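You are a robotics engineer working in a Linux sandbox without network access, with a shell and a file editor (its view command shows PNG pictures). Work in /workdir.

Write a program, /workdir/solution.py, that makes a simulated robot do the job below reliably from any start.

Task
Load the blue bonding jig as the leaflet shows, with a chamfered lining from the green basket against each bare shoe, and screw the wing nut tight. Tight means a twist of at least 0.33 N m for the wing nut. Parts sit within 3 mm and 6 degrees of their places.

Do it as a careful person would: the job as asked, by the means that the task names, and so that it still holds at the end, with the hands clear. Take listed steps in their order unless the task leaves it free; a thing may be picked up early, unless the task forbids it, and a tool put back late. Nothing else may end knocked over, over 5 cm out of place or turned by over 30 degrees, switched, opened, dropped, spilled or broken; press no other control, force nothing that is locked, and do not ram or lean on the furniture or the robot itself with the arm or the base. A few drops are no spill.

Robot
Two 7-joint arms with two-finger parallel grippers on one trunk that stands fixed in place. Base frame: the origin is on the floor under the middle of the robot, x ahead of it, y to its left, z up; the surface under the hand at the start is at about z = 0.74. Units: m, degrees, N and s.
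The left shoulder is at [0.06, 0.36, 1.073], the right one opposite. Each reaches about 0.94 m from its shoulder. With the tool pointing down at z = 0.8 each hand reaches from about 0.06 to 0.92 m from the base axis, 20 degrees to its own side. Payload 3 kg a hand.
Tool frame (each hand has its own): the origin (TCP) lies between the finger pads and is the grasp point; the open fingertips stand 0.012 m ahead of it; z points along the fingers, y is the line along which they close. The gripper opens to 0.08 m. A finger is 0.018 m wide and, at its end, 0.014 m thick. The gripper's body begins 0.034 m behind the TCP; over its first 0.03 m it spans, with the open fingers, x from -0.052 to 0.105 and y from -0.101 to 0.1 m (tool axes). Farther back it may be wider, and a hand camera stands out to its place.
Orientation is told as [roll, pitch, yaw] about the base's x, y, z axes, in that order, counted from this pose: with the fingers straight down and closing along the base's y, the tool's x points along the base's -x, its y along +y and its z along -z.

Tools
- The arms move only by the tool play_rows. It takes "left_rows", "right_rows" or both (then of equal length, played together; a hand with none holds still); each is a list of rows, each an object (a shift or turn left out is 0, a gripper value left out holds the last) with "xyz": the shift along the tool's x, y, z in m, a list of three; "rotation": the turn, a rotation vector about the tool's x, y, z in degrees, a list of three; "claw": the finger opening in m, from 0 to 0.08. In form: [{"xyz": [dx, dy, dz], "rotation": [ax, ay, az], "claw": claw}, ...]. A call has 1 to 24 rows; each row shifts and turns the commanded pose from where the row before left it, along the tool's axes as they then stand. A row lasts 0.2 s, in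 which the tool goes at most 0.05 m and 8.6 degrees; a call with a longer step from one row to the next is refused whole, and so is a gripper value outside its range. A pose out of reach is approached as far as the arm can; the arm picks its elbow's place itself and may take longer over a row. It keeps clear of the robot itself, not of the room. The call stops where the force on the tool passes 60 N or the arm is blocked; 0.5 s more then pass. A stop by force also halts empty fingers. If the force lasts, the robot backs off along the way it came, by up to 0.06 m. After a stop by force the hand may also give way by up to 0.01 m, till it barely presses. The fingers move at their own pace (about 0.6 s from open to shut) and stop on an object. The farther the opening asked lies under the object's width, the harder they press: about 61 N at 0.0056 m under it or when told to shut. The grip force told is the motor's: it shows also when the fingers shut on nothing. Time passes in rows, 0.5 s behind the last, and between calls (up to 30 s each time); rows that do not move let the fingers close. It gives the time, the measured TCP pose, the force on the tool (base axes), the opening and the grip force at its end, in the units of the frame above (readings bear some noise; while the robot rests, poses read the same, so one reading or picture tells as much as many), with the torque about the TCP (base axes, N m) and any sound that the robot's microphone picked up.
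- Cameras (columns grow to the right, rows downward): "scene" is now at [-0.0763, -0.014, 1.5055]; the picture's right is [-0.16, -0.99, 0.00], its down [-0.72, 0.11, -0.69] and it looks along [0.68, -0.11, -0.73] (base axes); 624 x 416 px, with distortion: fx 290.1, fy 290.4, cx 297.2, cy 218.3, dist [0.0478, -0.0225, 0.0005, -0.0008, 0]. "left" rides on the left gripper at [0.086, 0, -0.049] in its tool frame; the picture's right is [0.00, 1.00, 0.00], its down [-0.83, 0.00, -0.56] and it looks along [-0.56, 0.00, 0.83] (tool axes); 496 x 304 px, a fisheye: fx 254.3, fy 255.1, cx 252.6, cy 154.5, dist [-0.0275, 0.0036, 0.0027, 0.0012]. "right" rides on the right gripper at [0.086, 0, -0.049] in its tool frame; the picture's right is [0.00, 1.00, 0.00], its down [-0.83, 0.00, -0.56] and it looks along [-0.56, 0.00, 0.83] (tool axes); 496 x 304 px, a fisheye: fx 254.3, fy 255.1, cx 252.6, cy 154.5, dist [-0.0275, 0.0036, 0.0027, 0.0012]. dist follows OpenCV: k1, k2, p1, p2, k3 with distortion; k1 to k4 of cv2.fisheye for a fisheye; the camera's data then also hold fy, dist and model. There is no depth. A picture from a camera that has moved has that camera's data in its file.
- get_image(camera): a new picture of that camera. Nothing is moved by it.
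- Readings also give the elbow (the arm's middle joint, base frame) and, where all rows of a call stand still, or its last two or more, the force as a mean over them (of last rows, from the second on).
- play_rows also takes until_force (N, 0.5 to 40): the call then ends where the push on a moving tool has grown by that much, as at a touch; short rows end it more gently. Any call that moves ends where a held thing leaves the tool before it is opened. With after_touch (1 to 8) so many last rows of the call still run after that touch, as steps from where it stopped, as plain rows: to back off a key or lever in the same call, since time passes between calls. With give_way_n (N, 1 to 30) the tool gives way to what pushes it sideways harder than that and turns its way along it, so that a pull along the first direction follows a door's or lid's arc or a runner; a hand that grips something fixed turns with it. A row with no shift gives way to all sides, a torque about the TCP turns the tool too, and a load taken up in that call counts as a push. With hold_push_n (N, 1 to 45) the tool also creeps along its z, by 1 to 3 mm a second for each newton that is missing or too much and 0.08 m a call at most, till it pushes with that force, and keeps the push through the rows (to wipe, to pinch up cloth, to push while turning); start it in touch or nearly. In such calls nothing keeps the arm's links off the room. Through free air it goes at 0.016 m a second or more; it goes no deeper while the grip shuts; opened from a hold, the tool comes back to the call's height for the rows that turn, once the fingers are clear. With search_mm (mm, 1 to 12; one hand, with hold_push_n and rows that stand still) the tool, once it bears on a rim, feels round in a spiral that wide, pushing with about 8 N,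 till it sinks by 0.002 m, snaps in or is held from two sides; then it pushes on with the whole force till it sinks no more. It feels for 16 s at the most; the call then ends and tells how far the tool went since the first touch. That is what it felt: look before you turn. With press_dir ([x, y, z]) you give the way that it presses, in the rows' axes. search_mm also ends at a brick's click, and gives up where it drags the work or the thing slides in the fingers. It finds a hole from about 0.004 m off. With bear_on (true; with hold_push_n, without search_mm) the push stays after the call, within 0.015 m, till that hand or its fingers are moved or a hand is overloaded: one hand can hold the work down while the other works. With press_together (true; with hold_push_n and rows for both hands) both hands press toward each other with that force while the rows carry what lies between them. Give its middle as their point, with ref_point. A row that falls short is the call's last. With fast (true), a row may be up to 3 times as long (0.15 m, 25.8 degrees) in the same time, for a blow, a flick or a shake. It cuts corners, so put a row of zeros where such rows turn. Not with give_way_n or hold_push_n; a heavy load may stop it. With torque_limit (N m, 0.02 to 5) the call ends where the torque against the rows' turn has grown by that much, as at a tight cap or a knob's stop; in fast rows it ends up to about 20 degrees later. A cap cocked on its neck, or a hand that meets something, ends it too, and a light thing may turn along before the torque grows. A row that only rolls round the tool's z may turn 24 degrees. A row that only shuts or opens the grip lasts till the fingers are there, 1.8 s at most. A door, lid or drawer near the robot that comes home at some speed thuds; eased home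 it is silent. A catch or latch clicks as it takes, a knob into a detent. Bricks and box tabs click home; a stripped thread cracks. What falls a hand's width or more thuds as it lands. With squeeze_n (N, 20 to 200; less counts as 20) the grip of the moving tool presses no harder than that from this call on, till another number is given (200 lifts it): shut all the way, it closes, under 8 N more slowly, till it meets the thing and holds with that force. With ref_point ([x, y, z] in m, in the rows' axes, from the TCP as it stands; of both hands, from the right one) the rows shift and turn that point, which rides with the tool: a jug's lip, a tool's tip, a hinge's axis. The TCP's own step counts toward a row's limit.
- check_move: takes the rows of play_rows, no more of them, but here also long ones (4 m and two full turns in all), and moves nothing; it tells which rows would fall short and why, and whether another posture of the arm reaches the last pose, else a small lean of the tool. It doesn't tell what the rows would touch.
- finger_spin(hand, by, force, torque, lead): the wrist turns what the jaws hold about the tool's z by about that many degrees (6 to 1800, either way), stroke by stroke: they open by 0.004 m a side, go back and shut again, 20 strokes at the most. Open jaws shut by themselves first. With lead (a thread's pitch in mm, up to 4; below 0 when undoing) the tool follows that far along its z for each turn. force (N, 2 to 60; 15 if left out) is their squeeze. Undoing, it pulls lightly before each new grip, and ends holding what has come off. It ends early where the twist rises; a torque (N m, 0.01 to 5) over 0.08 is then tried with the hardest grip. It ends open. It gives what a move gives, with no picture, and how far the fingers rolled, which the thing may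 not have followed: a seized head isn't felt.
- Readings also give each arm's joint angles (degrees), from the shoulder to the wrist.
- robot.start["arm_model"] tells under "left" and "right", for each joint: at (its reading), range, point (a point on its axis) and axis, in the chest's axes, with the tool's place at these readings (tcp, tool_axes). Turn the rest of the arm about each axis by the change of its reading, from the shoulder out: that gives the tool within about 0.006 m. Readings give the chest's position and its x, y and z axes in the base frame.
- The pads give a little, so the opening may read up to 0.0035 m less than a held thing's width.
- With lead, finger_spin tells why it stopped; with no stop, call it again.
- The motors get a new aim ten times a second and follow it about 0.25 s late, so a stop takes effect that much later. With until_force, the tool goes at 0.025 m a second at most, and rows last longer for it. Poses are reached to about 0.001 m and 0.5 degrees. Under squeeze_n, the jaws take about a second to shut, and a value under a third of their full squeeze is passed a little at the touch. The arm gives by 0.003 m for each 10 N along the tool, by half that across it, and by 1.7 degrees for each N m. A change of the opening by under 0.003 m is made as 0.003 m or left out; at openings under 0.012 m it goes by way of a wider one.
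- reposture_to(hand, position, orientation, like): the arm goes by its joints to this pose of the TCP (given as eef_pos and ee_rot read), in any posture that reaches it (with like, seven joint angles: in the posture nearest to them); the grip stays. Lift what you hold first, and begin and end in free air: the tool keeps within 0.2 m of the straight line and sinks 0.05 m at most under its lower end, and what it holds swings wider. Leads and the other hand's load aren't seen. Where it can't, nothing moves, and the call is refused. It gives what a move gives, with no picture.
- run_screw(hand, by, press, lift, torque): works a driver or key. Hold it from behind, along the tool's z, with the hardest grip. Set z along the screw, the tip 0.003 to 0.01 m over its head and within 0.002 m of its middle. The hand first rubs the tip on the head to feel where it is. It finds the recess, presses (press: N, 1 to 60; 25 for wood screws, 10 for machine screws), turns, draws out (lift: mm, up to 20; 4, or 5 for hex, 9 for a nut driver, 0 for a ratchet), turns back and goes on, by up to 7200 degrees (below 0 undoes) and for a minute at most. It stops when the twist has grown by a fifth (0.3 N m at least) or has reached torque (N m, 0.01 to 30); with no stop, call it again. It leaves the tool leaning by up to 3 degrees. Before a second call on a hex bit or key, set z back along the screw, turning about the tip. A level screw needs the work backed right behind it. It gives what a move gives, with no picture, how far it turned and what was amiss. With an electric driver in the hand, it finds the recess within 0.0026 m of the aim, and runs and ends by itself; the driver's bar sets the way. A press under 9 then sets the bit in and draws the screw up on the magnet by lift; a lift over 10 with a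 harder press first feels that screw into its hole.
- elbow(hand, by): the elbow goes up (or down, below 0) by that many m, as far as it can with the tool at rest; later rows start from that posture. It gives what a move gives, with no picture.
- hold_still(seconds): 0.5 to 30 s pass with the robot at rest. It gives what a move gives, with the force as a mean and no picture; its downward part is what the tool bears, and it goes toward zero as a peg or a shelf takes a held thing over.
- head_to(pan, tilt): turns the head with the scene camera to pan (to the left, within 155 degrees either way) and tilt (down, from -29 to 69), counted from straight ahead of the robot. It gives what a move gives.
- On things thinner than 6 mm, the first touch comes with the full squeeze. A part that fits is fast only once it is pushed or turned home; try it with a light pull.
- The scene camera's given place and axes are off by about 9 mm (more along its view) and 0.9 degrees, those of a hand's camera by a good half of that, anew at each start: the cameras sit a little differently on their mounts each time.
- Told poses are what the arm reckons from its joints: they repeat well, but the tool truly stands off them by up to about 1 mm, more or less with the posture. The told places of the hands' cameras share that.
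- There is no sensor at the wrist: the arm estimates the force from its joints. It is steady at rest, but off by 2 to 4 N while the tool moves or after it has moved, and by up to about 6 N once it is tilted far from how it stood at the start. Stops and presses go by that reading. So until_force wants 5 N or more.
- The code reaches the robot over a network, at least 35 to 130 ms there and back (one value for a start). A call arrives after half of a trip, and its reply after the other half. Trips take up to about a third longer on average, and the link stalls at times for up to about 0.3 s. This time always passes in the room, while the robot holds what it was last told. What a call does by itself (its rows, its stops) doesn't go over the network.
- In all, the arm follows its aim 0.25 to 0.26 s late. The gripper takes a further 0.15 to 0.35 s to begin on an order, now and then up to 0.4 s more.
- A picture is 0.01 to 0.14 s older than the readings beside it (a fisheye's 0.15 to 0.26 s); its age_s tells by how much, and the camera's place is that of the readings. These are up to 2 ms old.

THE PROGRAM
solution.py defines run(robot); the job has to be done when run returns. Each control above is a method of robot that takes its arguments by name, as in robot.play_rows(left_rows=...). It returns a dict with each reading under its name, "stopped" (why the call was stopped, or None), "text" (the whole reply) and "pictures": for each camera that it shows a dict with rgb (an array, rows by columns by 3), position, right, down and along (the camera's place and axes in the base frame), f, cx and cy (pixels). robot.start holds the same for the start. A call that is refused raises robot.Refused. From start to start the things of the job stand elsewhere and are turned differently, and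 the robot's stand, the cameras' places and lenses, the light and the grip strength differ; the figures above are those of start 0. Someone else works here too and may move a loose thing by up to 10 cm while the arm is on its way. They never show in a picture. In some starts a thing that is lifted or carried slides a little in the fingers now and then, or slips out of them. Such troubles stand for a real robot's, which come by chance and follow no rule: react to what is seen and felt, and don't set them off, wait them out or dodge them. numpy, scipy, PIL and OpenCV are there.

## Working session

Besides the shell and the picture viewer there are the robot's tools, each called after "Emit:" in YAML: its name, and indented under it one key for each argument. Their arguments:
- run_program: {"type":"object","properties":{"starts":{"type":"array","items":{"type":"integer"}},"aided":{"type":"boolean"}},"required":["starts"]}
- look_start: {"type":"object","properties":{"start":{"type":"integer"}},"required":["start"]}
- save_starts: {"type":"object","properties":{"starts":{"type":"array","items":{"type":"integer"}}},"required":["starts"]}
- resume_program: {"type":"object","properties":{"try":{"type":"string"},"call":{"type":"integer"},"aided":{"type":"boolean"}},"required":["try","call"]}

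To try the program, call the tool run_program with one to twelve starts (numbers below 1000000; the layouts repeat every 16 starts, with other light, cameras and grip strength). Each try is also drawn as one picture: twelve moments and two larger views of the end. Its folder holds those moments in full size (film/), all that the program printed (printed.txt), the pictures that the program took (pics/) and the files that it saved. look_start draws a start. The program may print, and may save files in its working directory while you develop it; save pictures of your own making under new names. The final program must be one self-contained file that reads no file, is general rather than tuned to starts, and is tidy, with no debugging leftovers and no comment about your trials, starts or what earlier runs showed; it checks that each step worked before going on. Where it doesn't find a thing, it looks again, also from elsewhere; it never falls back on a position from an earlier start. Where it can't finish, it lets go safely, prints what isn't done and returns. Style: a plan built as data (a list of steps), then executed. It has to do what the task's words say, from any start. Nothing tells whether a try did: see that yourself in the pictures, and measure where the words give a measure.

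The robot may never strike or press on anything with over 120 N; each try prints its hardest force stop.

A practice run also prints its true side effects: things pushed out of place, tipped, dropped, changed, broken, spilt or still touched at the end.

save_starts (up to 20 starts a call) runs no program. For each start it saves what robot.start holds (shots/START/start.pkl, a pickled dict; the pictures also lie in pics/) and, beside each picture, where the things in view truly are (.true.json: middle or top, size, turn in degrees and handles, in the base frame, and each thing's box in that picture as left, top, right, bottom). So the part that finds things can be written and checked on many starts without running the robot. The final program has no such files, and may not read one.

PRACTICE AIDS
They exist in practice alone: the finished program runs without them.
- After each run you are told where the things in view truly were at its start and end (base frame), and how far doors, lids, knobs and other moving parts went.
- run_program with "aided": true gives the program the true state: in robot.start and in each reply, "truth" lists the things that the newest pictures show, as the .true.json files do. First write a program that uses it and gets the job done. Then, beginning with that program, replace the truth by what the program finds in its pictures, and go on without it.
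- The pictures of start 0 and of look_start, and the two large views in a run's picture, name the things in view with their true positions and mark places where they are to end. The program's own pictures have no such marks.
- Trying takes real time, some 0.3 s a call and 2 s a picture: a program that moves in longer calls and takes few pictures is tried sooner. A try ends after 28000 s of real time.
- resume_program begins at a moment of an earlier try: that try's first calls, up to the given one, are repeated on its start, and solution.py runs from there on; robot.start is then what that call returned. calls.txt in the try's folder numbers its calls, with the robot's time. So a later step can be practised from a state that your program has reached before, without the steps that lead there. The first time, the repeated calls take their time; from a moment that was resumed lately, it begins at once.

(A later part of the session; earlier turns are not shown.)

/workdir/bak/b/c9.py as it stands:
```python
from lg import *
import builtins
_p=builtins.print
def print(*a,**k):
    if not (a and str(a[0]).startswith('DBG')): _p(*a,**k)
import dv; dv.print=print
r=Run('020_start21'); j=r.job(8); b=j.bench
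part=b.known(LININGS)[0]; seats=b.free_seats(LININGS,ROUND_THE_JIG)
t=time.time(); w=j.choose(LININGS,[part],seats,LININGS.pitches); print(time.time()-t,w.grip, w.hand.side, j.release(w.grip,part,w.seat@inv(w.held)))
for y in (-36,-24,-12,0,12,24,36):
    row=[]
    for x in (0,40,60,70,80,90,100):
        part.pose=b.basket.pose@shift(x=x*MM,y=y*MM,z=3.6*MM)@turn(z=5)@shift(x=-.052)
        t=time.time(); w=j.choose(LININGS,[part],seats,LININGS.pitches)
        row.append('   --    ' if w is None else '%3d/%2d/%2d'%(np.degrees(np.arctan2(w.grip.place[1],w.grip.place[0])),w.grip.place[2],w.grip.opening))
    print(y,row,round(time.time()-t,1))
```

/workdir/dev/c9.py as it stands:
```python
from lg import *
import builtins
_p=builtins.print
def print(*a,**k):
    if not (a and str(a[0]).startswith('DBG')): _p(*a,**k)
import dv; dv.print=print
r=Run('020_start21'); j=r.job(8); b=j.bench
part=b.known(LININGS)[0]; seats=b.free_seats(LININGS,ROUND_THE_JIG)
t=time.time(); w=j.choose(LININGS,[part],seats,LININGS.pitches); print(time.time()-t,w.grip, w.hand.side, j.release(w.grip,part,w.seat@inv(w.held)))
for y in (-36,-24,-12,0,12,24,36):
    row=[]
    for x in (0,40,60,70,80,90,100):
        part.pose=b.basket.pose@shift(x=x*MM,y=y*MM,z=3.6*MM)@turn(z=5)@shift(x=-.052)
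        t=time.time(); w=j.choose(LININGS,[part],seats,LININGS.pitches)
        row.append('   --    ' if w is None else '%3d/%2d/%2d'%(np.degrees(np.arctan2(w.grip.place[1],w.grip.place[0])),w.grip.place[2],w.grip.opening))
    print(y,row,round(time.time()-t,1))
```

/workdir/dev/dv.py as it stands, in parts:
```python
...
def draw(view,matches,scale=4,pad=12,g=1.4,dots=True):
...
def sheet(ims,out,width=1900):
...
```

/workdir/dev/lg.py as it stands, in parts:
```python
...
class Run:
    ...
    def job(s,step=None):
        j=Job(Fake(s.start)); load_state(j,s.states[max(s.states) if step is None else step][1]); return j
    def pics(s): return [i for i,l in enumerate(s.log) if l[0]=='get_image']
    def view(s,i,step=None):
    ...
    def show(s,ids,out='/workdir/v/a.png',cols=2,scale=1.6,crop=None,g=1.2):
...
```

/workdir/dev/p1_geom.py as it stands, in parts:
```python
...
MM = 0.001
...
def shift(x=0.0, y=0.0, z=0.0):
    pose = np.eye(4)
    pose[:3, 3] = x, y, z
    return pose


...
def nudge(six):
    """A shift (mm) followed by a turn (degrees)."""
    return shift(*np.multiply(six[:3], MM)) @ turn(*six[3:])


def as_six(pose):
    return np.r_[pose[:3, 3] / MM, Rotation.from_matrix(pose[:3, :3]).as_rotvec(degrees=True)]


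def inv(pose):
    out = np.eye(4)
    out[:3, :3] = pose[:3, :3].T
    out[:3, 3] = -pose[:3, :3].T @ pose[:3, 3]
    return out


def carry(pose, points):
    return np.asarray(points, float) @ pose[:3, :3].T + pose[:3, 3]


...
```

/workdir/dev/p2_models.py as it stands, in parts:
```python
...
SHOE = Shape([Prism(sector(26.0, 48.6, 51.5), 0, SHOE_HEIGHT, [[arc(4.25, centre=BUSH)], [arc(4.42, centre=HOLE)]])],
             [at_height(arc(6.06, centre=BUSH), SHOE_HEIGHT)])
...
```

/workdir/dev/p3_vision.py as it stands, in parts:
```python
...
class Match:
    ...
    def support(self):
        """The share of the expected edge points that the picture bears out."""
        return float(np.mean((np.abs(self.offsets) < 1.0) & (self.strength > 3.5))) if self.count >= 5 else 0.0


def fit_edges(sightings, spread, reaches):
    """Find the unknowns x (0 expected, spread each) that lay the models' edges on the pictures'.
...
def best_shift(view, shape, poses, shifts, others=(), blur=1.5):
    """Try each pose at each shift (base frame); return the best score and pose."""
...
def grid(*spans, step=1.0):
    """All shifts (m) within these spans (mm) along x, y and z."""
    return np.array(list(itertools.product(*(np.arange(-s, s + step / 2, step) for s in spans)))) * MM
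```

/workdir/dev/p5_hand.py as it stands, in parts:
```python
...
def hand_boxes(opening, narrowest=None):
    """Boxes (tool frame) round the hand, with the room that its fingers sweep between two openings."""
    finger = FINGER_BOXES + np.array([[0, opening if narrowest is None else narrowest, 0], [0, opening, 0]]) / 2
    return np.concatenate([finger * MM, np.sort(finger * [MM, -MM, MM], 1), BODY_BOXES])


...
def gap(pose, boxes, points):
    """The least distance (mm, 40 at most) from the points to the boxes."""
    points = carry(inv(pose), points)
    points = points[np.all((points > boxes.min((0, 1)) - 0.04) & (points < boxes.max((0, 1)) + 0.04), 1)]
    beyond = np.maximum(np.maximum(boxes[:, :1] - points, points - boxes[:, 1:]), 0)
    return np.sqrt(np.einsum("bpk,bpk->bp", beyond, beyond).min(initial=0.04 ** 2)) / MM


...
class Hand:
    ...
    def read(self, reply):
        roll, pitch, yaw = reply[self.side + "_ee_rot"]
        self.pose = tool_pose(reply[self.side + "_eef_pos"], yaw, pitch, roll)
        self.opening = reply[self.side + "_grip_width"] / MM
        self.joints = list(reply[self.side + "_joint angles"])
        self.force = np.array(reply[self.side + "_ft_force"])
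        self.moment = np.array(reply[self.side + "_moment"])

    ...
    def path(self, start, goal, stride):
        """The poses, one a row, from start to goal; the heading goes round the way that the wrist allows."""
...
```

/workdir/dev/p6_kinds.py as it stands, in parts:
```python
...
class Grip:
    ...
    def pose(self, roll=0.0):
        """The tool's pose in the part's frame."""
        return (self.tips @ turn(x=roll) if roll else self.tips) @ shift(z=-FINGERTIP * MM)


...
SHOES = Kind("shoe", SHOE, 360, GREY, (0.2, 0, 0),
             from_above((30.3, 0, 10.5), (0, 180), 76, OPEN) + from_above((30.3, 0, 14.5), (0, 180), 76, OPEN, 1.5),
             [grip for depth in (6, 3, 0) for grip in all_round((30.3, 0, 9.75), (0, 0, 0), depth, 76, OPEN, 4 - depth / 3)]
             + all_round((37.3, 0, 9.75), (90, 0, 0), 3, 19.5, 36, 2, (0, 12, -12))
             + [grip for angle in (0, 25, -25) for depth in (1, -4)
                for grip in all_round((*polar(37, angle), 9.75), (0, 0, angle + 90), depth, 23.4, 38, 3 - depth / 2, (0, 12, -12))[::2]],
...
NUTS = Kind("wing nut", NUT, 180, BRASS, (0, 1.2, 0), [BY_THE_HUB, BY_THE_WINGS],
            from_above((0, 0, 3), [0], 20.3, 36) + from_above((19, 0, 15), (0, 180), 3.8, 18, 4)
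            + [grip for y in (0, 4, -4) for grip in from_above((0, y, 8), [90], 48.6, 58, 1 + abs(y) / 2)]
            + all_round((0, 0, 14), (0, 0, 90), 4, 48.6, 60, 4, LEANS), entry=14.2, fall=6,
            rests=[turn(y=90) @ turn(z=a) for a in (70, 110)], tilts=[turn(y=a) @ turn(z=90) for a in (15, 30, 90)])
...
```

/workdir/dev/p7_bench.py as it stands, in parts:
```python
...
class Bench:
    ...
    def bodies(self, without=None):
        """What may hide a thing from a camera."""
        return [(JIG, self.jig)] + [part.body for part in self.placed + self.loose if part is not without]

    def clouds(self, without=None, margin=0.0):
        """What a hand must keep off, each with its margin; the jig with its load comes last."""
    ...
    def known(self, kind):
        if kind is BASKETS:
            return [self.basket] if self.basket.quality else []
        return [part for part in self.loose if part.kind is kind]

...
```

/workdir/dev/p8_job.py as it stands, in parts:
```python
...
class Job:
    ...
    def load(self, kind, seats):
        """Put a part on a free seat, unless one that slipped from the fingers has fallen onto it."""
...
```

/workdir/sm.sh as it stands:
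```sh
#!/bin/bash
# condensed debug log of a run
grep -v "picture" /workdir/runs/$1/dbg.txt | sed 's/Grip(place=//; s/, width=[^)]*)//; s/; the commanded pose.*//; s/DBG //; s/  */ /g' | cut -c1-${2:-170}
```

View /workdir/v/a.png

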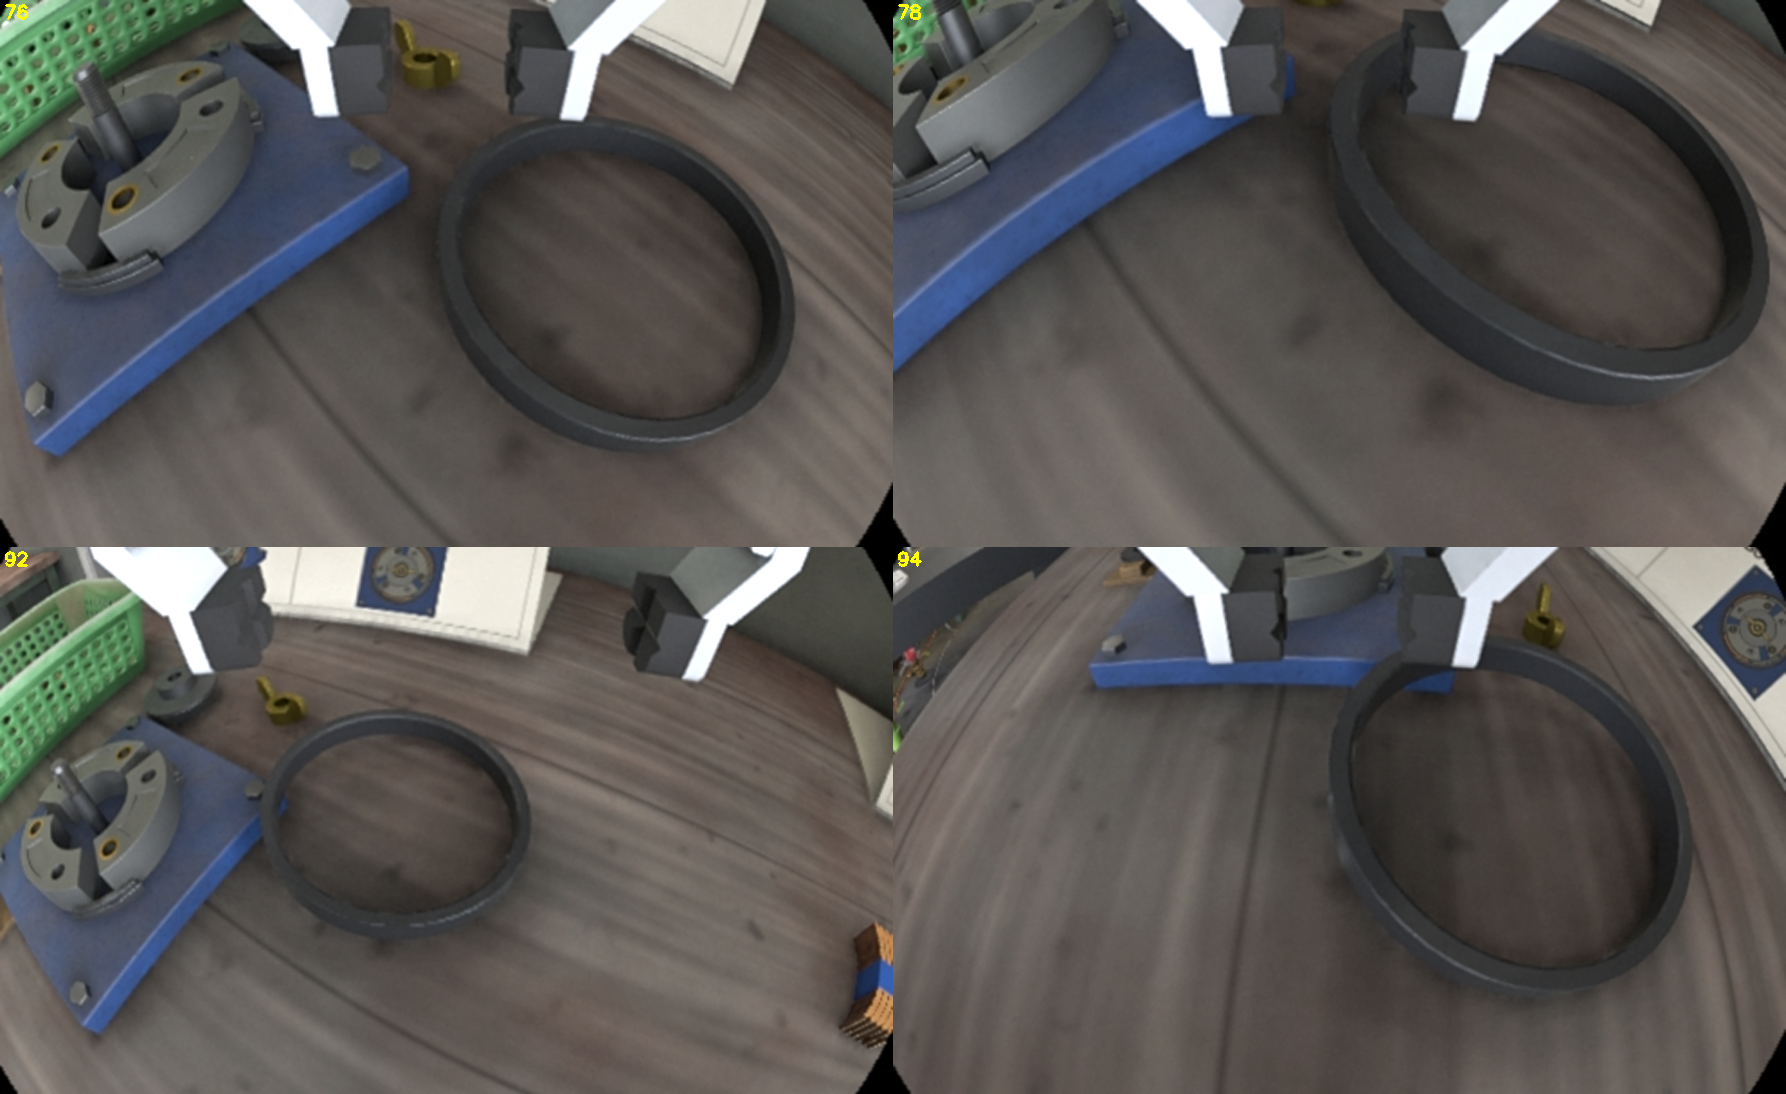

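```bash
cd /workdir && ./sm.sh 030_start43 140 | grep -B8 -A12 "shoe is not seen"; echo; ./sm.sh 030_start43 140 | awk '/== step 11/{p=1} p' | head -60;  awk '/== step 11/{p=1} p' runs/030_start43/dbg.txt | grep -B1 -E "again|close|held " | grep picture | tr -d '\n'; grep -B4 "shoe is not seen" runs/030_start43/dbg.txt
```

```text
line up [-0.21 0.33 0.47 0.07 -0.08 -0.03] [-1.55 -0.18 0.23 -0.33 1.26 -0.23]
 [89] stopped: stopped in row 8 (right hand): the force on the tool changed by as much as was asked
lowered 0.3 11.955238288334558 [0.9 1.4 1.3]
held 0.41 550 [ 0.2 0.23 0.38 -1.11 0.68 1.1 ]
held 0.4 557 [ 1.95 -0.07 1.26 -0.03 10.09 0.2 ]
line up [-0.61 0.28 0.82 0.08 -0.14 -0.02] [ 2.85 0.1 -0.04 -0.11 -7.93 0.11]
held 0.37 545 [ 0.41 0.39 0.07 -0.25 -1.05 0.88]
held 0.48 545 [-1.71 0.93 2.67 -0.82 7.44 0.41]
Trouble: the shoe is not seen in the fingers.
held 0.36 542 [ 0.03 0.45 -0.19 -0.35 -1.83 1.92]
held 0.34 542 [-2.22 -1.12 2.03 0.08 10.22 1.51]
fallen 1.48 [ 614. -176. 741.] 1; 1.48 [ 614. -176. 741.] 0; 0.87 [ 724. -123. 742.] 177;
choose 1.5 right [30.3 0. 10.5] 80.0 lean 0 0 0 0
again shoe 1.27 [-0.03 -0.22 0.11 -0. -0. 0.52]
close 0.76 557 [ 0.25 0.42 0.01 -0. 0. -0.16]
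grasp off [ 0.27 -0.82 -0.15 -0.1 0. -0.21] 0.0
width 76.5
held 0.84 557 [-0.47 -0.13 0.87 0.39 -0.24 0.02]
held 0.84 557 [-0.65 -0.13 1.01 0.42 -0.28 0.08]
line up [-0.66 0.3 -0.05 0.1 -0.11 0.05] [ 0.3 0.28 0. 0.29 -0.25 0.55]
lowered 0.3 0.35244710601956 [ 1.6 1.1 -0.5]

== step 11 start the wing nut on its thread call 268 cpu 88
choose 2.1 right [0. 0. 8.] 62 lean 0 0 0 0
again wing nut 1.63 [0.22 0.77 0.03 0. 0. 0.21]
close 0.8 418 [-0.41 -0.72 -0.05 0. 0. -0.46]
grasp off [-0.23 0.29 0.22 0. 0. 0.15] 0.0
width 49.0
 [279] stopped: stopped in row 6 (right hand): the held thing left the tool
Trouble: the right arm was held up: stopped in row 6 (right hand): the held thing left the tool
fallen 1.08 [698. -80. 741.] 1; 1.05 [698. -81. 743.] 2; 1.00 [698. -81. 743.] 1;
fallen 0.00 [700. -98. 743.] 72; 0.00 [628. 15. 771.] 109; 0.00 [697. -97. 745.] 73;
fallen 0.00 [603. -17. 771.] 0; 0.00 [742. 195. 751.] 2; 0.00 [606. 49. 769.] 3;
fallen 0.00 [756. 126. 745.] 18; 0.00 [758. 124. 745.] 18; 0.00 [778. 93. 746.] 21;
fallen 0.00 [544. -29. 759.] 2; 0.00 [539. -25. 759.] 3; 0.00 [529. -7. 757.] 1;
fallen 0.00 [ 495. -127. 745.] 19; 0.00 [533. -14. 764.] 19; 0.00 [550. -25. 776.] 73;
fallen 1.11 [702. -81. 741.] 88; 1.07 [704. -80. 738.] 90; 1.00 [701. -84. 743.] 87;
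fallen 1.21 [705. -83. 745.] 109; 1.18 [705. -81. 741.] 111; 0.97 [703. -81. 744.] 73;
choose 9.8 right [ 0. 3.97 14.52] 60 lean 109 90 12 8
again wing nut 1.26 [ 2.05 -0.53 -1.36 2.76 -4.16 1.08]
close 0.36 381 [-0.22 0.11 0.24 0.23 0.12 -0.05]
Trouble: the wing nut has moved.
fallen 1.03 [699. -80. 742.] 4; 1.01 [701. -84. 741.] 93; 0.98 [702. -81. 744.] 1;
fallen 0.51 [697. -96. 749.] 73; 0.00 [815. 38. 746.] 19; 0.00 [815. 38. 746.] 19;
fallen 0.00 [558. -34. 771.] 3; 0.00 [542. -27. 759.] 2; 0.00 [530. 2. 765.] 1;
fallen 0.00 [536. -53. 757.] 20; 0.00 [ 671. -104. 745.] 19; 0.00 [ 669. -104. 746.] 20;
fallen 0.00 [737. 188. 759.] 1; 0.00 [735. 184. 762.] 2; 0.00 [735. 185. 762.] 3;
fallen 0.00 [759. 125. 744.] 18; 0.00 [780. 91. 746.] 21; 0.00 [814. 48. 745.] 20;
fallen 0.00 [ 766. -258. 746.] 2; 0.00 [ 698. -122. 745.] 2; 0.00 [ 769. -262. 741.] 90;
fallen 0.00 [ 692. -122. 746.] 20; 0.00 [ 696. -126. 746.] 20; 0.00 [ 691. -121. 745.] 20;
fallen 0.00 [873. 16. 759.] 0; 0.00 [858. 37. 763.] 1; 0.00 [855. 38. 763.] 1;
fallen 0.00 [861. 38. 765.] 20; 0.00 [854. 31. 761.] 20; 0.00 [862. 38. 764.] 20;
fallen 0.00 [487. 134. 740.] 0; 0.00 [472. 118. 747.] 1; 0.00 [474. 125. 740.] 2;
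fallen 0.00 [612. 91. 757.] 20; 0.00 [612. 60. 769.] 20; 0.00 [525. -12. 776.] 20;
fallen 0.00 [ 510. -146. 742.] 1; 0.00 [ 673. -121. 742.] 2; 0.00 [ 654. -268. 742.] 0;
fallen 0.00 [ 671. -113. 745.] 21; 0.00 [ 513. -147. 746.] 21; 0.00 [ 664. -111. 748.] 21;
fallen 0.38 [ 778. -266. 741.] 91; 0.36 [ 773. -262. 746.] 2; 0.00 [ 769. -263. 743.] 3;
fallen 0.36 [ 777. -265. 740.] 108; 0.00 [ 791. -256. 746.] 22; 0.00 [ 922. -226. 745.] 19;
fallen 0.00 [424. -44. 742.] 2; 0.00 [424. -44. 742.] 1; 0.00 [373. 38. 758.] 2;
fallen 0.00 [ 439. -144. 748.] 20; 0.00 [ 441. -146. 746.] 20; 0.00 [ 507. -148. 745.] 21;
survey [ 0.7 -0.08 0.73] []
survey [ 0.55 -0.08 0.73] []
survey [ 0.85 -0.08 0.73] []
survey [ 0.4 -0.08 0.73] []
survey [ 0.7 -0.38 0.73] []
survey [0.55 0.22 0.73] []
survey [ 0.55 -0.38 0.73] []
survey [ 0.85 -0.38 0.73] []
survey [ 1. -0.23 0.73] []
survey [ 0.4 -0.38 0.73] []
calibrated left 5 [ 3.89 5.88 5.55 -0.37 -0.02 -0.54] [582.59 17.28 744.91 -0.18 0.06 38.81]
survey [0.55 0.37 0.73] []
survey [ 0.25 -0.23 0.73] []
survey [0.25 0.22 0.73] []
survey [ 0.7 -0.08 0.73] []
survey [ 0.55 -0.08 0.73] [('wing nut', 1.23)]
choose 2.9 left [0. 0. 3.] 36 lean 0 0 0 0
again wing nut 0.89 [ 3.95 -4.52 -0. 0. -0. -11.19]
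fallen 1.13 [698. -80. 743.] 3; 1.10 [702. -78. 742.] 91; 1.08 [698. -80. 742.] 2;
fallen 1.32 [705. -80. 741.] 109; 1.31 [705. -79. 740.] 114; 1.28 [705. -81. 741.] 111;
choose 10.5 left [-0. -3.7 15.53] 60 lean 109 90 5 23
again wing nut 1.31 [ 0.06 3.31 4.42 3.35 -4.85 2.39]
   [270] picture   [272] picture   [308] picture   [310] picture   [412] picture   [421] picture   [423] picture   [431] picture   [481] picture   [483] picture   [490] picture   [505] picture   [507] picture   [521] picture   [523] picture   [539] picture   [542] picture   [544] picture   [546] picture   [562] picture   [564] pictureDBG line up [-0.61  0.28  0.82  0.08 -0.14 -0.02] [ 2.85  0.1  -0.04 -0.11 -7.93  0.11]
   [93] picture
DBG held 0.37 545 [ 0.41  0.39  0.07 -0.25 -1.05  0.88]
DBG held 0.48 545 [-1.71  0.93  2.67 -0.82  7.44  0.41]
Trouble: the shoe is not seen in the fingers.
```

```bash
cd /workdir/dev && grep -B16 "shoe is not seen" ../runs/030_start43/dbg.txt | cut -c1-110 | head -12; python - <<'E'
exec(open('c9.py').read().split("r=Run(")[0])
r=Run('030_start43')
ids=[i for i in r.pics() if 80<i<95]
print(ids)
r.show(ids[-3:]+[272,308,310],cols=2,scale=2.6,crop=(80,0,420,200))
E
```

```text
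DBG line up [-0.31  0.26 -0.09  0.06 -0.1   0.01] [ 0.47 -0.11 -0.06  0.01  0.25  0.08]
   [83] stopped: stopped in row 8 (right hand): the force on the tool changed by as much as was asked; the com
DBG lowered 0.3 13.24673130770937 [-0.7  0.5  1.3]
   [85] picture
DBG held 0.31 545 [ 0.54  0.3  -0.26 -0.54 -1.03  0.69]
DBG held 0.56 553 [ 1.84 -0.13  0.49 -1.03  8.47  0.85]
DBG line up [-0.21  0.33  0.47  0.07 -0.08 -0.03] [-1.55 -0.18  0.23 -0.33  1.26 -0.23]
   [89] stopped: stopped in row 8 (right hand): the force on the tool changed by as much as was asked; the com
DBG lowered 0.3 11.955238288334558 [0.9 1.4 1.3]
   [91] picture
DBG held 0.41 550 [ 0.2   0.23  0.38 -1.11  0.68  1.1 ]
DBG held 0.4 557 [ 1.95 -0.07  1.26 -0.03 10.09  0.2 ]
[85, 91, 93]
```

View /workdir/v/a.png

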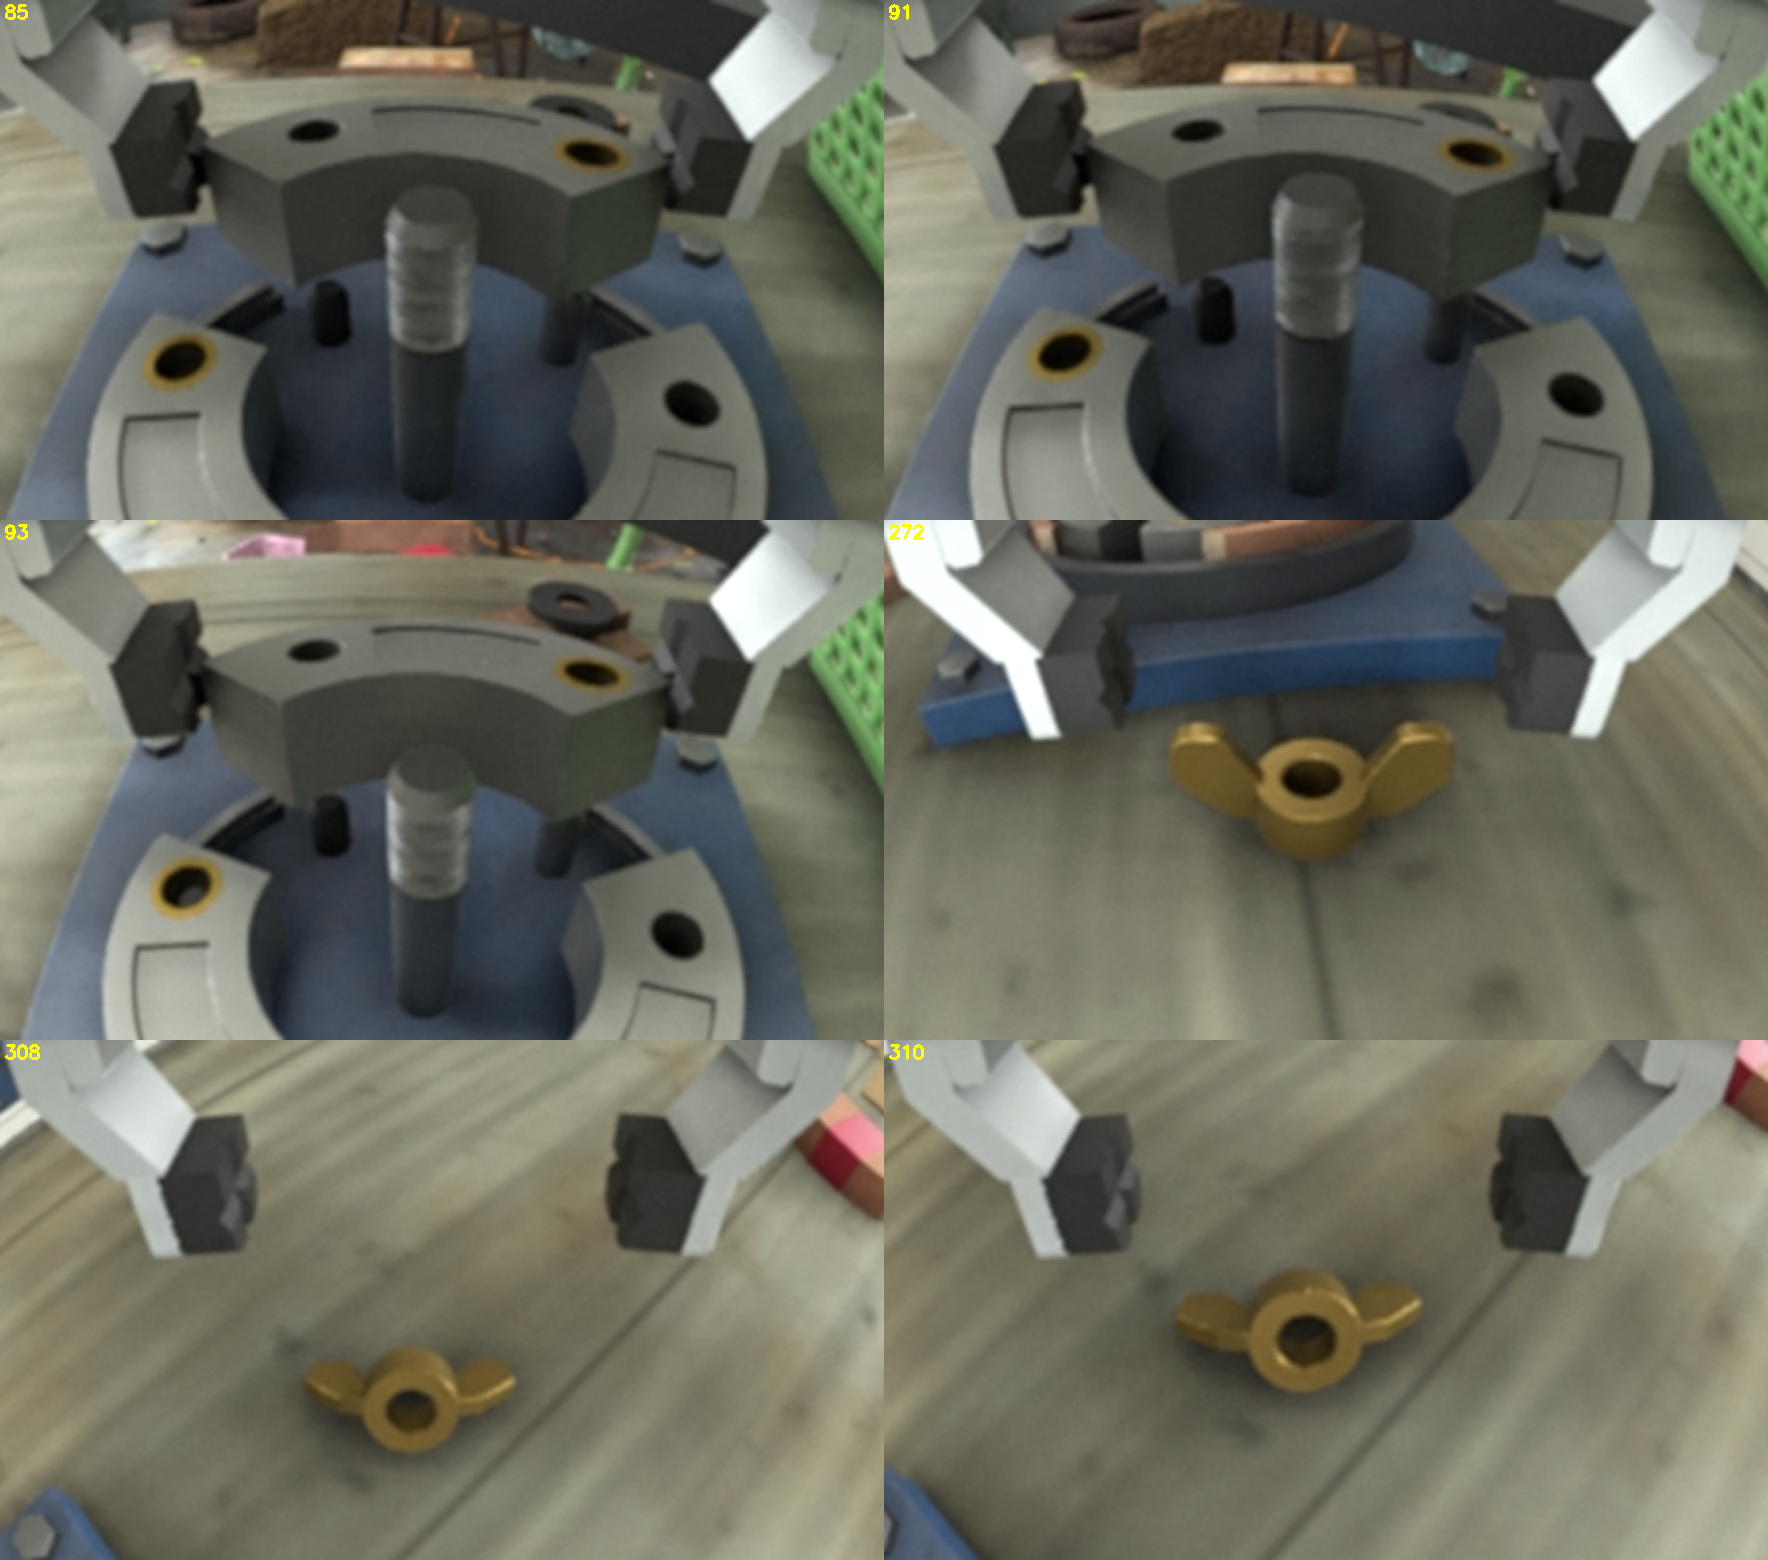

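```bash
cd /workdir/dev && cat > c33.py <<'E'
exec(open('c9.py').read().split("r=Run(")[0])
import os
for d in sorted(glob.glob('/workdir/runs/0[1-9]*')):
    if not os.path.exists(d+'/dbg.txt') or not os.path.exists(d+'/log.pkl'): continue
    if len(sys.argv)>1 and d.split('/')[-1]<sys.argv[1]: continue
    t=open(d+'/dbg.txt').read()
    if 'held thing left' not in t: continue
    L=pickle.load(open(d+'/log.pkl','rb')); log=L['log']; st=L['states']
    table=st[max(st)][1]['table']; jig=st[max(st)][1]['jig'][:3,3]
    for i,(n,kw,r) in enumerate(log):
        if r.get('stopped') and 'held thing' in r['stopped']:
            side='right' if 'right_rows' in kw else 'left'
            k=i-1
            while not (log[k][0]=='play_rows' and len(log[k][1][side+'_rows'])==1 and 'claw' in log[k][1][side+'_rows'][0]): k-=1
            p0=np.array(log[k][2][side+'_eef_pos']); p=np.array(r[side+'_eef_pos'])
            step=max(s for s in st if st[s][0]<i and s<99)
            print(d[14:],'step',step,'call',i,'w',log[k][2][side+'_grip_width'],'dt',round(r['time']-log[k][2]['time'],1),'moved',((p-p0)*1000).round(),'from jig',round(np.linalg.norm((p-jig)[:2])*1000),'open',r[side+'_grip_width'],[l for l in r['text'].splitlines() if 'sound' in l or 'hear' in l])
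E
python c33.py; sed -n 1,58p p5_hand.py
```

```text
019_start21 step 2 call 25 w 0.0766 dt 1.5 moved [ 0.  0. 21.] from jig 224 open 0.0665 []
020_start18 step 4 call 65 w 0.076 dt 1.4 moved [ 1. -0. 21.] from jig 175 open 0.0502 []
020_start21 step 2 call 25 w 0.0766 dt 1.5 moved [-0.  0. 22.] from jig 224 open 0.0665 []
021_start24 step 2 call 26 w 0.0767 dt 3.0 moved [ 0.  0. 73.] from jig 159 open 0.0666 []
021_start24 step 3 call 58 w 0.0767 dt 1.7 moved [ 0.  0. 23.] from jig 173 open 0.0632 []
021_start31 step 2 call 30 w 0.0764 dt 3.1 moved [ 0. -0. 73.] from jig 175 open 0.0473 []
021_start31 step 3 call 64 w 0.0764 dt 3.0 moved [ 0. -1. 74.] from jig 246 open 0.0663 []
022_start24 step 0 call 108 w 0.024 dt 2.9 moved [-0.  1. 73.] from jig 245 open 0.0 []
022_start24 step 0 call 122 w 0.024 dt 2.8 moved [-0.  0. 72.] from jig 153 open 0.0 []
022_start31 step 0 call 46 w 0.0239 dt 3.1 moved [-0.  1. 73.] from jig 250 open 0.0 []
026_start13 step 4 call 391 w 0.0764 dt 3.2 moved [ 2.  2. 74.] from jig 141 open 0.068 []
028_start23 step 3 call 54 w 0.0766 dt 3.6 moved [-15.  56.  49.] from jig 208 open 0.068 []
030_start39 step 6 call 110 w 0.0041 dt 3.1 moved [ 0. -0. 90.] from jig 223 open 0.0 []
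030_start40 step 5 call 83 w 0.0056 dt 3.6 moved [-34.   3.  74.] from jig 89 open 0.0 []
030_start43 step 5 call 136 w 0.0062 dt 3.7 moved [-46.  25.  73.] from jig 125 open 0.0 []
030_start43 step 11 call 279 w 0.049 dt 3.3 moved [-12.  11.  69.] from jig 99 open 0.041 []
030_start45 step 2 call 28 w 0.0766 dt 3.3 moved [ 1.  3. 77.] from jig 120 open 0.068 []


# ---------------------------------------------------------------- the hands

DOWN = turn(y=180)
FINGERTIP, OPEN = 12.0, 80.0
FINGER_BOXES = np.array([[(-9, 0, -4), (9, 14, 12)], [(-10, 6, -13), (10, 21, -4)], [(-10.5, 11, -36), (10.5, 26, -13)]])
BODY_BOXES = MM * np.array([[(-19, -102, -116), (19, 102, -34)], [(-31, -80, -105), (31, 80, -70)],
                            [(-53, -18, -82), (-28, 18, -44)], [(72, -14, -84), (110, 14, -49)],
                            [(25, -6, -98), (80, 6, -68)], [(-50, -50, -280), (50, 90, -105)]])
STRIDE, LOADED_STRIDE, NEAR_STRIDE, CREEP, SWING = 40.0, 25.0, 10.0, 1.7, 8.0
TOUCH, FIRM_TOUCH = 8.0, 12.0
UPPER_ARM, FOREARM, FOREARM_CRANK, WRIST_OFFSET, HAND_LENGTH = 0.327, 0.393, 12.0, 0.088, 0.207


class Trouble(Exception):
    """An attempt that has to be given up and made anew."""


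class Hopeless(Trouble):
    """A trouble that no new attempt will mend."""


def tool_pose(point, yaw, pitch=0.0, roll=0.0):
    return shift(*point) @ turn(z=yaw) @ turn(y=pitch) @ turn(x=roll) @ DOWN


def raised(pose, by):
    return shift(z=by * MM) @ pose


def yaw_and_tilt(pose):
    """A tool's orientation as a heading and a tilt (rotation vector) from pointing down at that heading."""
    level = pose @ DOWN
    yaw = np.degrees(np.arctan2(level[1, 0] - level[0, 1], level[0, 0] + level[1, 1]))
    return yaw, as_six(turn(z=-yaw) @ level)[3:]


def hand_boxes(opening, narrowest=None):
    """Boxes (tool frame) round the hand, with the room that its fingers sweep between two openings."""
    finger = FINGER_BOXES + np.array([[0, opening if narrowest is None else narrowest, 0], [0, opening, 0]]) / 2
    return np.concatenate([finger * MM, np.sort(finger * [MM, -MM, MM], 1), BODY_BOXES])


def lowest(pose, boxes):
    """The height of the boxes' lowest corner."""
    return pose[2, 3] + (boxes * pose[2, :3]).min(1).sum(1).min()


def gap(pose, boxes, points):
    """The least distance (mm, 40 at most) from the points to the boxes."""
    points = carry(inv(pose), points)
    points = points[np.all((points > boxes.min((0, 1)) - 0.04) & (points < boxes.max((0, 1)) + 0.04), 1)]
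    beyond = np.maximum(np.maximum(boxes[:, :1] - points, points - boxes[:, 1:]), 0)
    return np.sqrt(np.einsum("bpk,bpk->bp", beyond, beyond).min(initial=0.04 ** 2)) / MM


def crowding(pose, boxes, clouds):
```

```bash
cd /workdir/dev && ../sm.sh 030_start43 130 | awk '/== step 4/{p=1} p' | head -9; python - <<'E'
exec(open('c9.py').read().split("r=Run(")[0])
r=Run('030_start39'); j=r.job(11); b=j.bench; h=j.hands[0]
for i in range(260,266):
    x=r.log[i][2]
    if 'right_eef_pos' not in x: continue
    h.read(x)
    print(i,h.pose[:3,3]*1000,x['right_ee_rot'],h.force,h.moment,x['right_joint angles'])
    if i==263:
        for k,(pts,m) in enumerate(b.clouds(without=b.known(NUTS)[0])):
            print(k,m,[round(gap(h.pose,bx[None],pts),1) for bx in hand_boxes(58)])
        print('stud top in tool',carry(inv(h.pose)@b.jig,np.array([0,0,.0512]))*1000)
E
```

```text
== step 4 put the third shoe on its pins call 58 cpu 26
choose 1.8 right [30.3 0. 10.5] 80.0 lean 0 0 0 0
again shoe 1.42 [-0.5 -0.73 0.15 -0. -0. 1.13]
close 0.82 557 [-0.08 0.42 -0.55 -0. -0. -0.16]
grasp off [-0.04 -0.39 -0.14 -0. 0.1 -0.05] 0.0
width 76.6
held 0.34 557 [ 1.1 0.02 -0.49 -0.11 -0.22 -0.02]
held 0.55 549 [ 1.67 -0.19 0.81 -0.82 7.01 0.9 ]
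line up [-0.28 0.3 -0.01 0.08 -0.11 0.04] [ 0.64 0.07 -0.08 -0.79 7.11 1.42]
260 [754.6   4.9 769.8] [-0.1, -0.1, 55.9] [0.8 0.2 0.2] [ 0.02  0.18 -0.04] [8.5, 77.3, 41.1, 49.1, -44.8, 65.6, -14.3]
261 [754.5   6.  770.3] [0.4, 0.2, 56.5] [-0.3 -1.3 -0.1] [ 0.16  0.03 -0.06] [9.0, 77.9, 41.2, 47.8, -44.5, 66.5, -15.3]
262 [754.5   5.2 770.3] [-0.1, -0.1, 55.9] [ 1.4  0.7 -0.5] [-0.06  0.17 -0.07] [8.6, 77.3, 41.1, 49.1, -44.8, 65.6, -14.3]
263 [754.    5.3 759.1] [0.1, 0.0, 56.0] [-0.8 -1.6 -0.9] [ 0.14  0.01 -0.05] [9.2, 78.5, 40.5, 48.0, -44.5, 65.1, -14.7]
0 12.0 [np.float64(40.0), np.float64(40.0), np.float64(40.0), np.float64(40.0), np.float64(40.0), np.float64(40.0), np.float64(40.0), np.float64(40.0), np.float64(40.0), np.float64(40.0), np.float64(40.0), np.float64(40.0)]
1 12.0 [np.float64(40.0), np.float64(40.0), np.float64(40.0), np.float64(40.0), np.float64(40.0), np.float64(40.0), np.float64(40.0), np.float64(40.0), np.float64(40.0), np.float64(40.0), np.float64(40.0), np.float64(40.0)]
2 4.0 [np.float64(40.0), np.float64(40.0), np.float64(40.0), np.float64(40.0), np.float64(40.0), np.float64(40.0), np.float64(40.0), np.float64(40.0), np.float64(40.0), np.float64(40.0), np.float64(40.0), np.float64(40.0)]
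3 0.7 [np.float64(40.0), np.float64(40.0), np.float64(40.0), np.float64(40.0), np.float64(40.0), np.float64(40.0), np.float64(40.0), np.float64(40.0), np.float64(40.0), np.float64(40.0), np.float64(40.0), np.float64(40.0)]
4 0.7 [np.float64(1.2), np.float64(14.0), np.float64(17.0), np.float64(23.0), np.float64(33.0), np.float64(40.0), np.float64(29.4), np.float64(40.0), np.float64(40.0), np.float64(40.0), np.float64(40.0), np.float64(40.0)]
stud top in tool [ 78.66  77.48 -38.03]
264 [754.3   5.2 759.2] [0.0, -0.1, 56.0] [-0.5 -1.7 -1.2] [ 0.13  0.   -0.03] [9.2, 78.5, 40.5, 48.0, -44.6, 65.0, -14.7]
265 [754.3   5.2 759.2] [0.0, -0.1, 56.0] [-0.5 -1.9 -1.3] [ 0.15  0.   -0.03] [9.2, 78.5, 40.5, 48.0, -44.6, 65.0, -14.7]
```

```bash
cd /workdir/dev && cat > c34.py <<'E'
exec(open('c9.py').read().split("r=Run(")[0])
r=Run('030_start43'); j=r.job(4); b=j.bench
ids=[i for i in r.pics() if 64<i<100]; print(ids)
ims=[]
for i in ids:
    v=r.view(i,4); best=None
    for g in SHOES.grips[0],SHOES.grips[7]:
        tool=v.tool; pad,gripped=tool@shift(z=8*MM),tool@inv(g.pose())
        slid=lambda x,pose: pad@nudge(x)@inv(pad)@pose
        res=[]
        for sw in range(-24,25,4):
            s,p=best_shift(v,SHOE,[slid([0,0,0,0,sw,0],gripped)],grid(6,1,6)@tool[:3,:3].T,v.fingers,1.0)
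            x,(m,)=fit_edges(lambda x:[(v,v.pose,SHOE,slid(x,p),v.fingers+b.bodies())],[2,1,2,3,5,3],(4,3,2,1.5,1.5))
            res.append((m.support(),s,sw,as_six(inv(pad)@slid(x,p)@inv(gripped)@pad),m))
        res.sort(key=lambda t:-t[0])
        if best is None or res[0][0]>best[0][0]: best=res
    for t in best[:3]: print(i,round(t[0],2),round(t[1],2),t[2],t[3])
    ims.append(draw(v,[best[0][4]],4))
sheet(ims[:4],'/workdir/v/a.png')
E
python c34.py
```

```text
[71, 73, 79, 85, 91, 93, 96]
71 0.85 0.46 4 [-0.32 -0.15  2.1   0.34  6.01  4.59]
71 0.85 0.42 0 [-0.32 -0.14  2.1   0.35  5.96  4.6 ]
71 0.58 0.46 8 [ 1.13 -0.22  1.13 -0.54  6.96  1.84]
73 0.86 0.41 0 [-0.39 -0.08  2.18  0.46  6.24  4.95]
73 0.67 0.47 4 [-1.64  0.33  3.    0.28  6.11  4.32]
73 0.66 0.47 8 [-2.01  0.44  3.25  0.19  6.07  4.13]
79 0.84 0.39 0 [-0.4  -0.11  2.13  0.36  6.57  4.86]
79 0.72 0.47 8 [ 0.34 -0.14  1.61 -0.07  7.04  3.51]
79 0.7 0.36 24 [-7.75  0.66 -5.54 -0.57 28.09  2.35]
85 0.65 0.42 4 [ 0.53 -0.11  1.46 -0.23  7.51  3.22]
85 0.6 0.46 8 [ 1.03 -0.14  1.01 -0.66  8.23  2.23]
85 0.55 0.38 0 [0.05 0.02 1.43 1.32 4.16 4.37]
91 0.72 0.44 8 [ 0.35 -0.15  1.45 -0.5   8.29  3.41]
91 0.6 0.44 4 [0.71 0.05 1.2  0.44 6.58 3.49]
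91 0.48 0.41 16 [ 0.96  0.09  1.82  0.36 15.82  0.26]
93 0.83 0.42 4 [-0.6   0.08  2.07  0.23  7.48  4.83]
93 0.81 0.42 8 [ 0.15 -0.12  1.58 -0.19  7.93  4.09]
93 0.54 0.39 0 [-0.9   0.41  2.3  -0.32  7.    2.97]
96 0.77 0.28 0 [-1.04  0.14  2.74  0.22  8.29  7.9 ]
96 0.6 0.33 12 [-3.23  0.04  3.8  -0.75  9.34  5.3 ]
96 0.6 0.31 8 [-4.08  0.05  4.3  -1.19  9.12  4.09]
```

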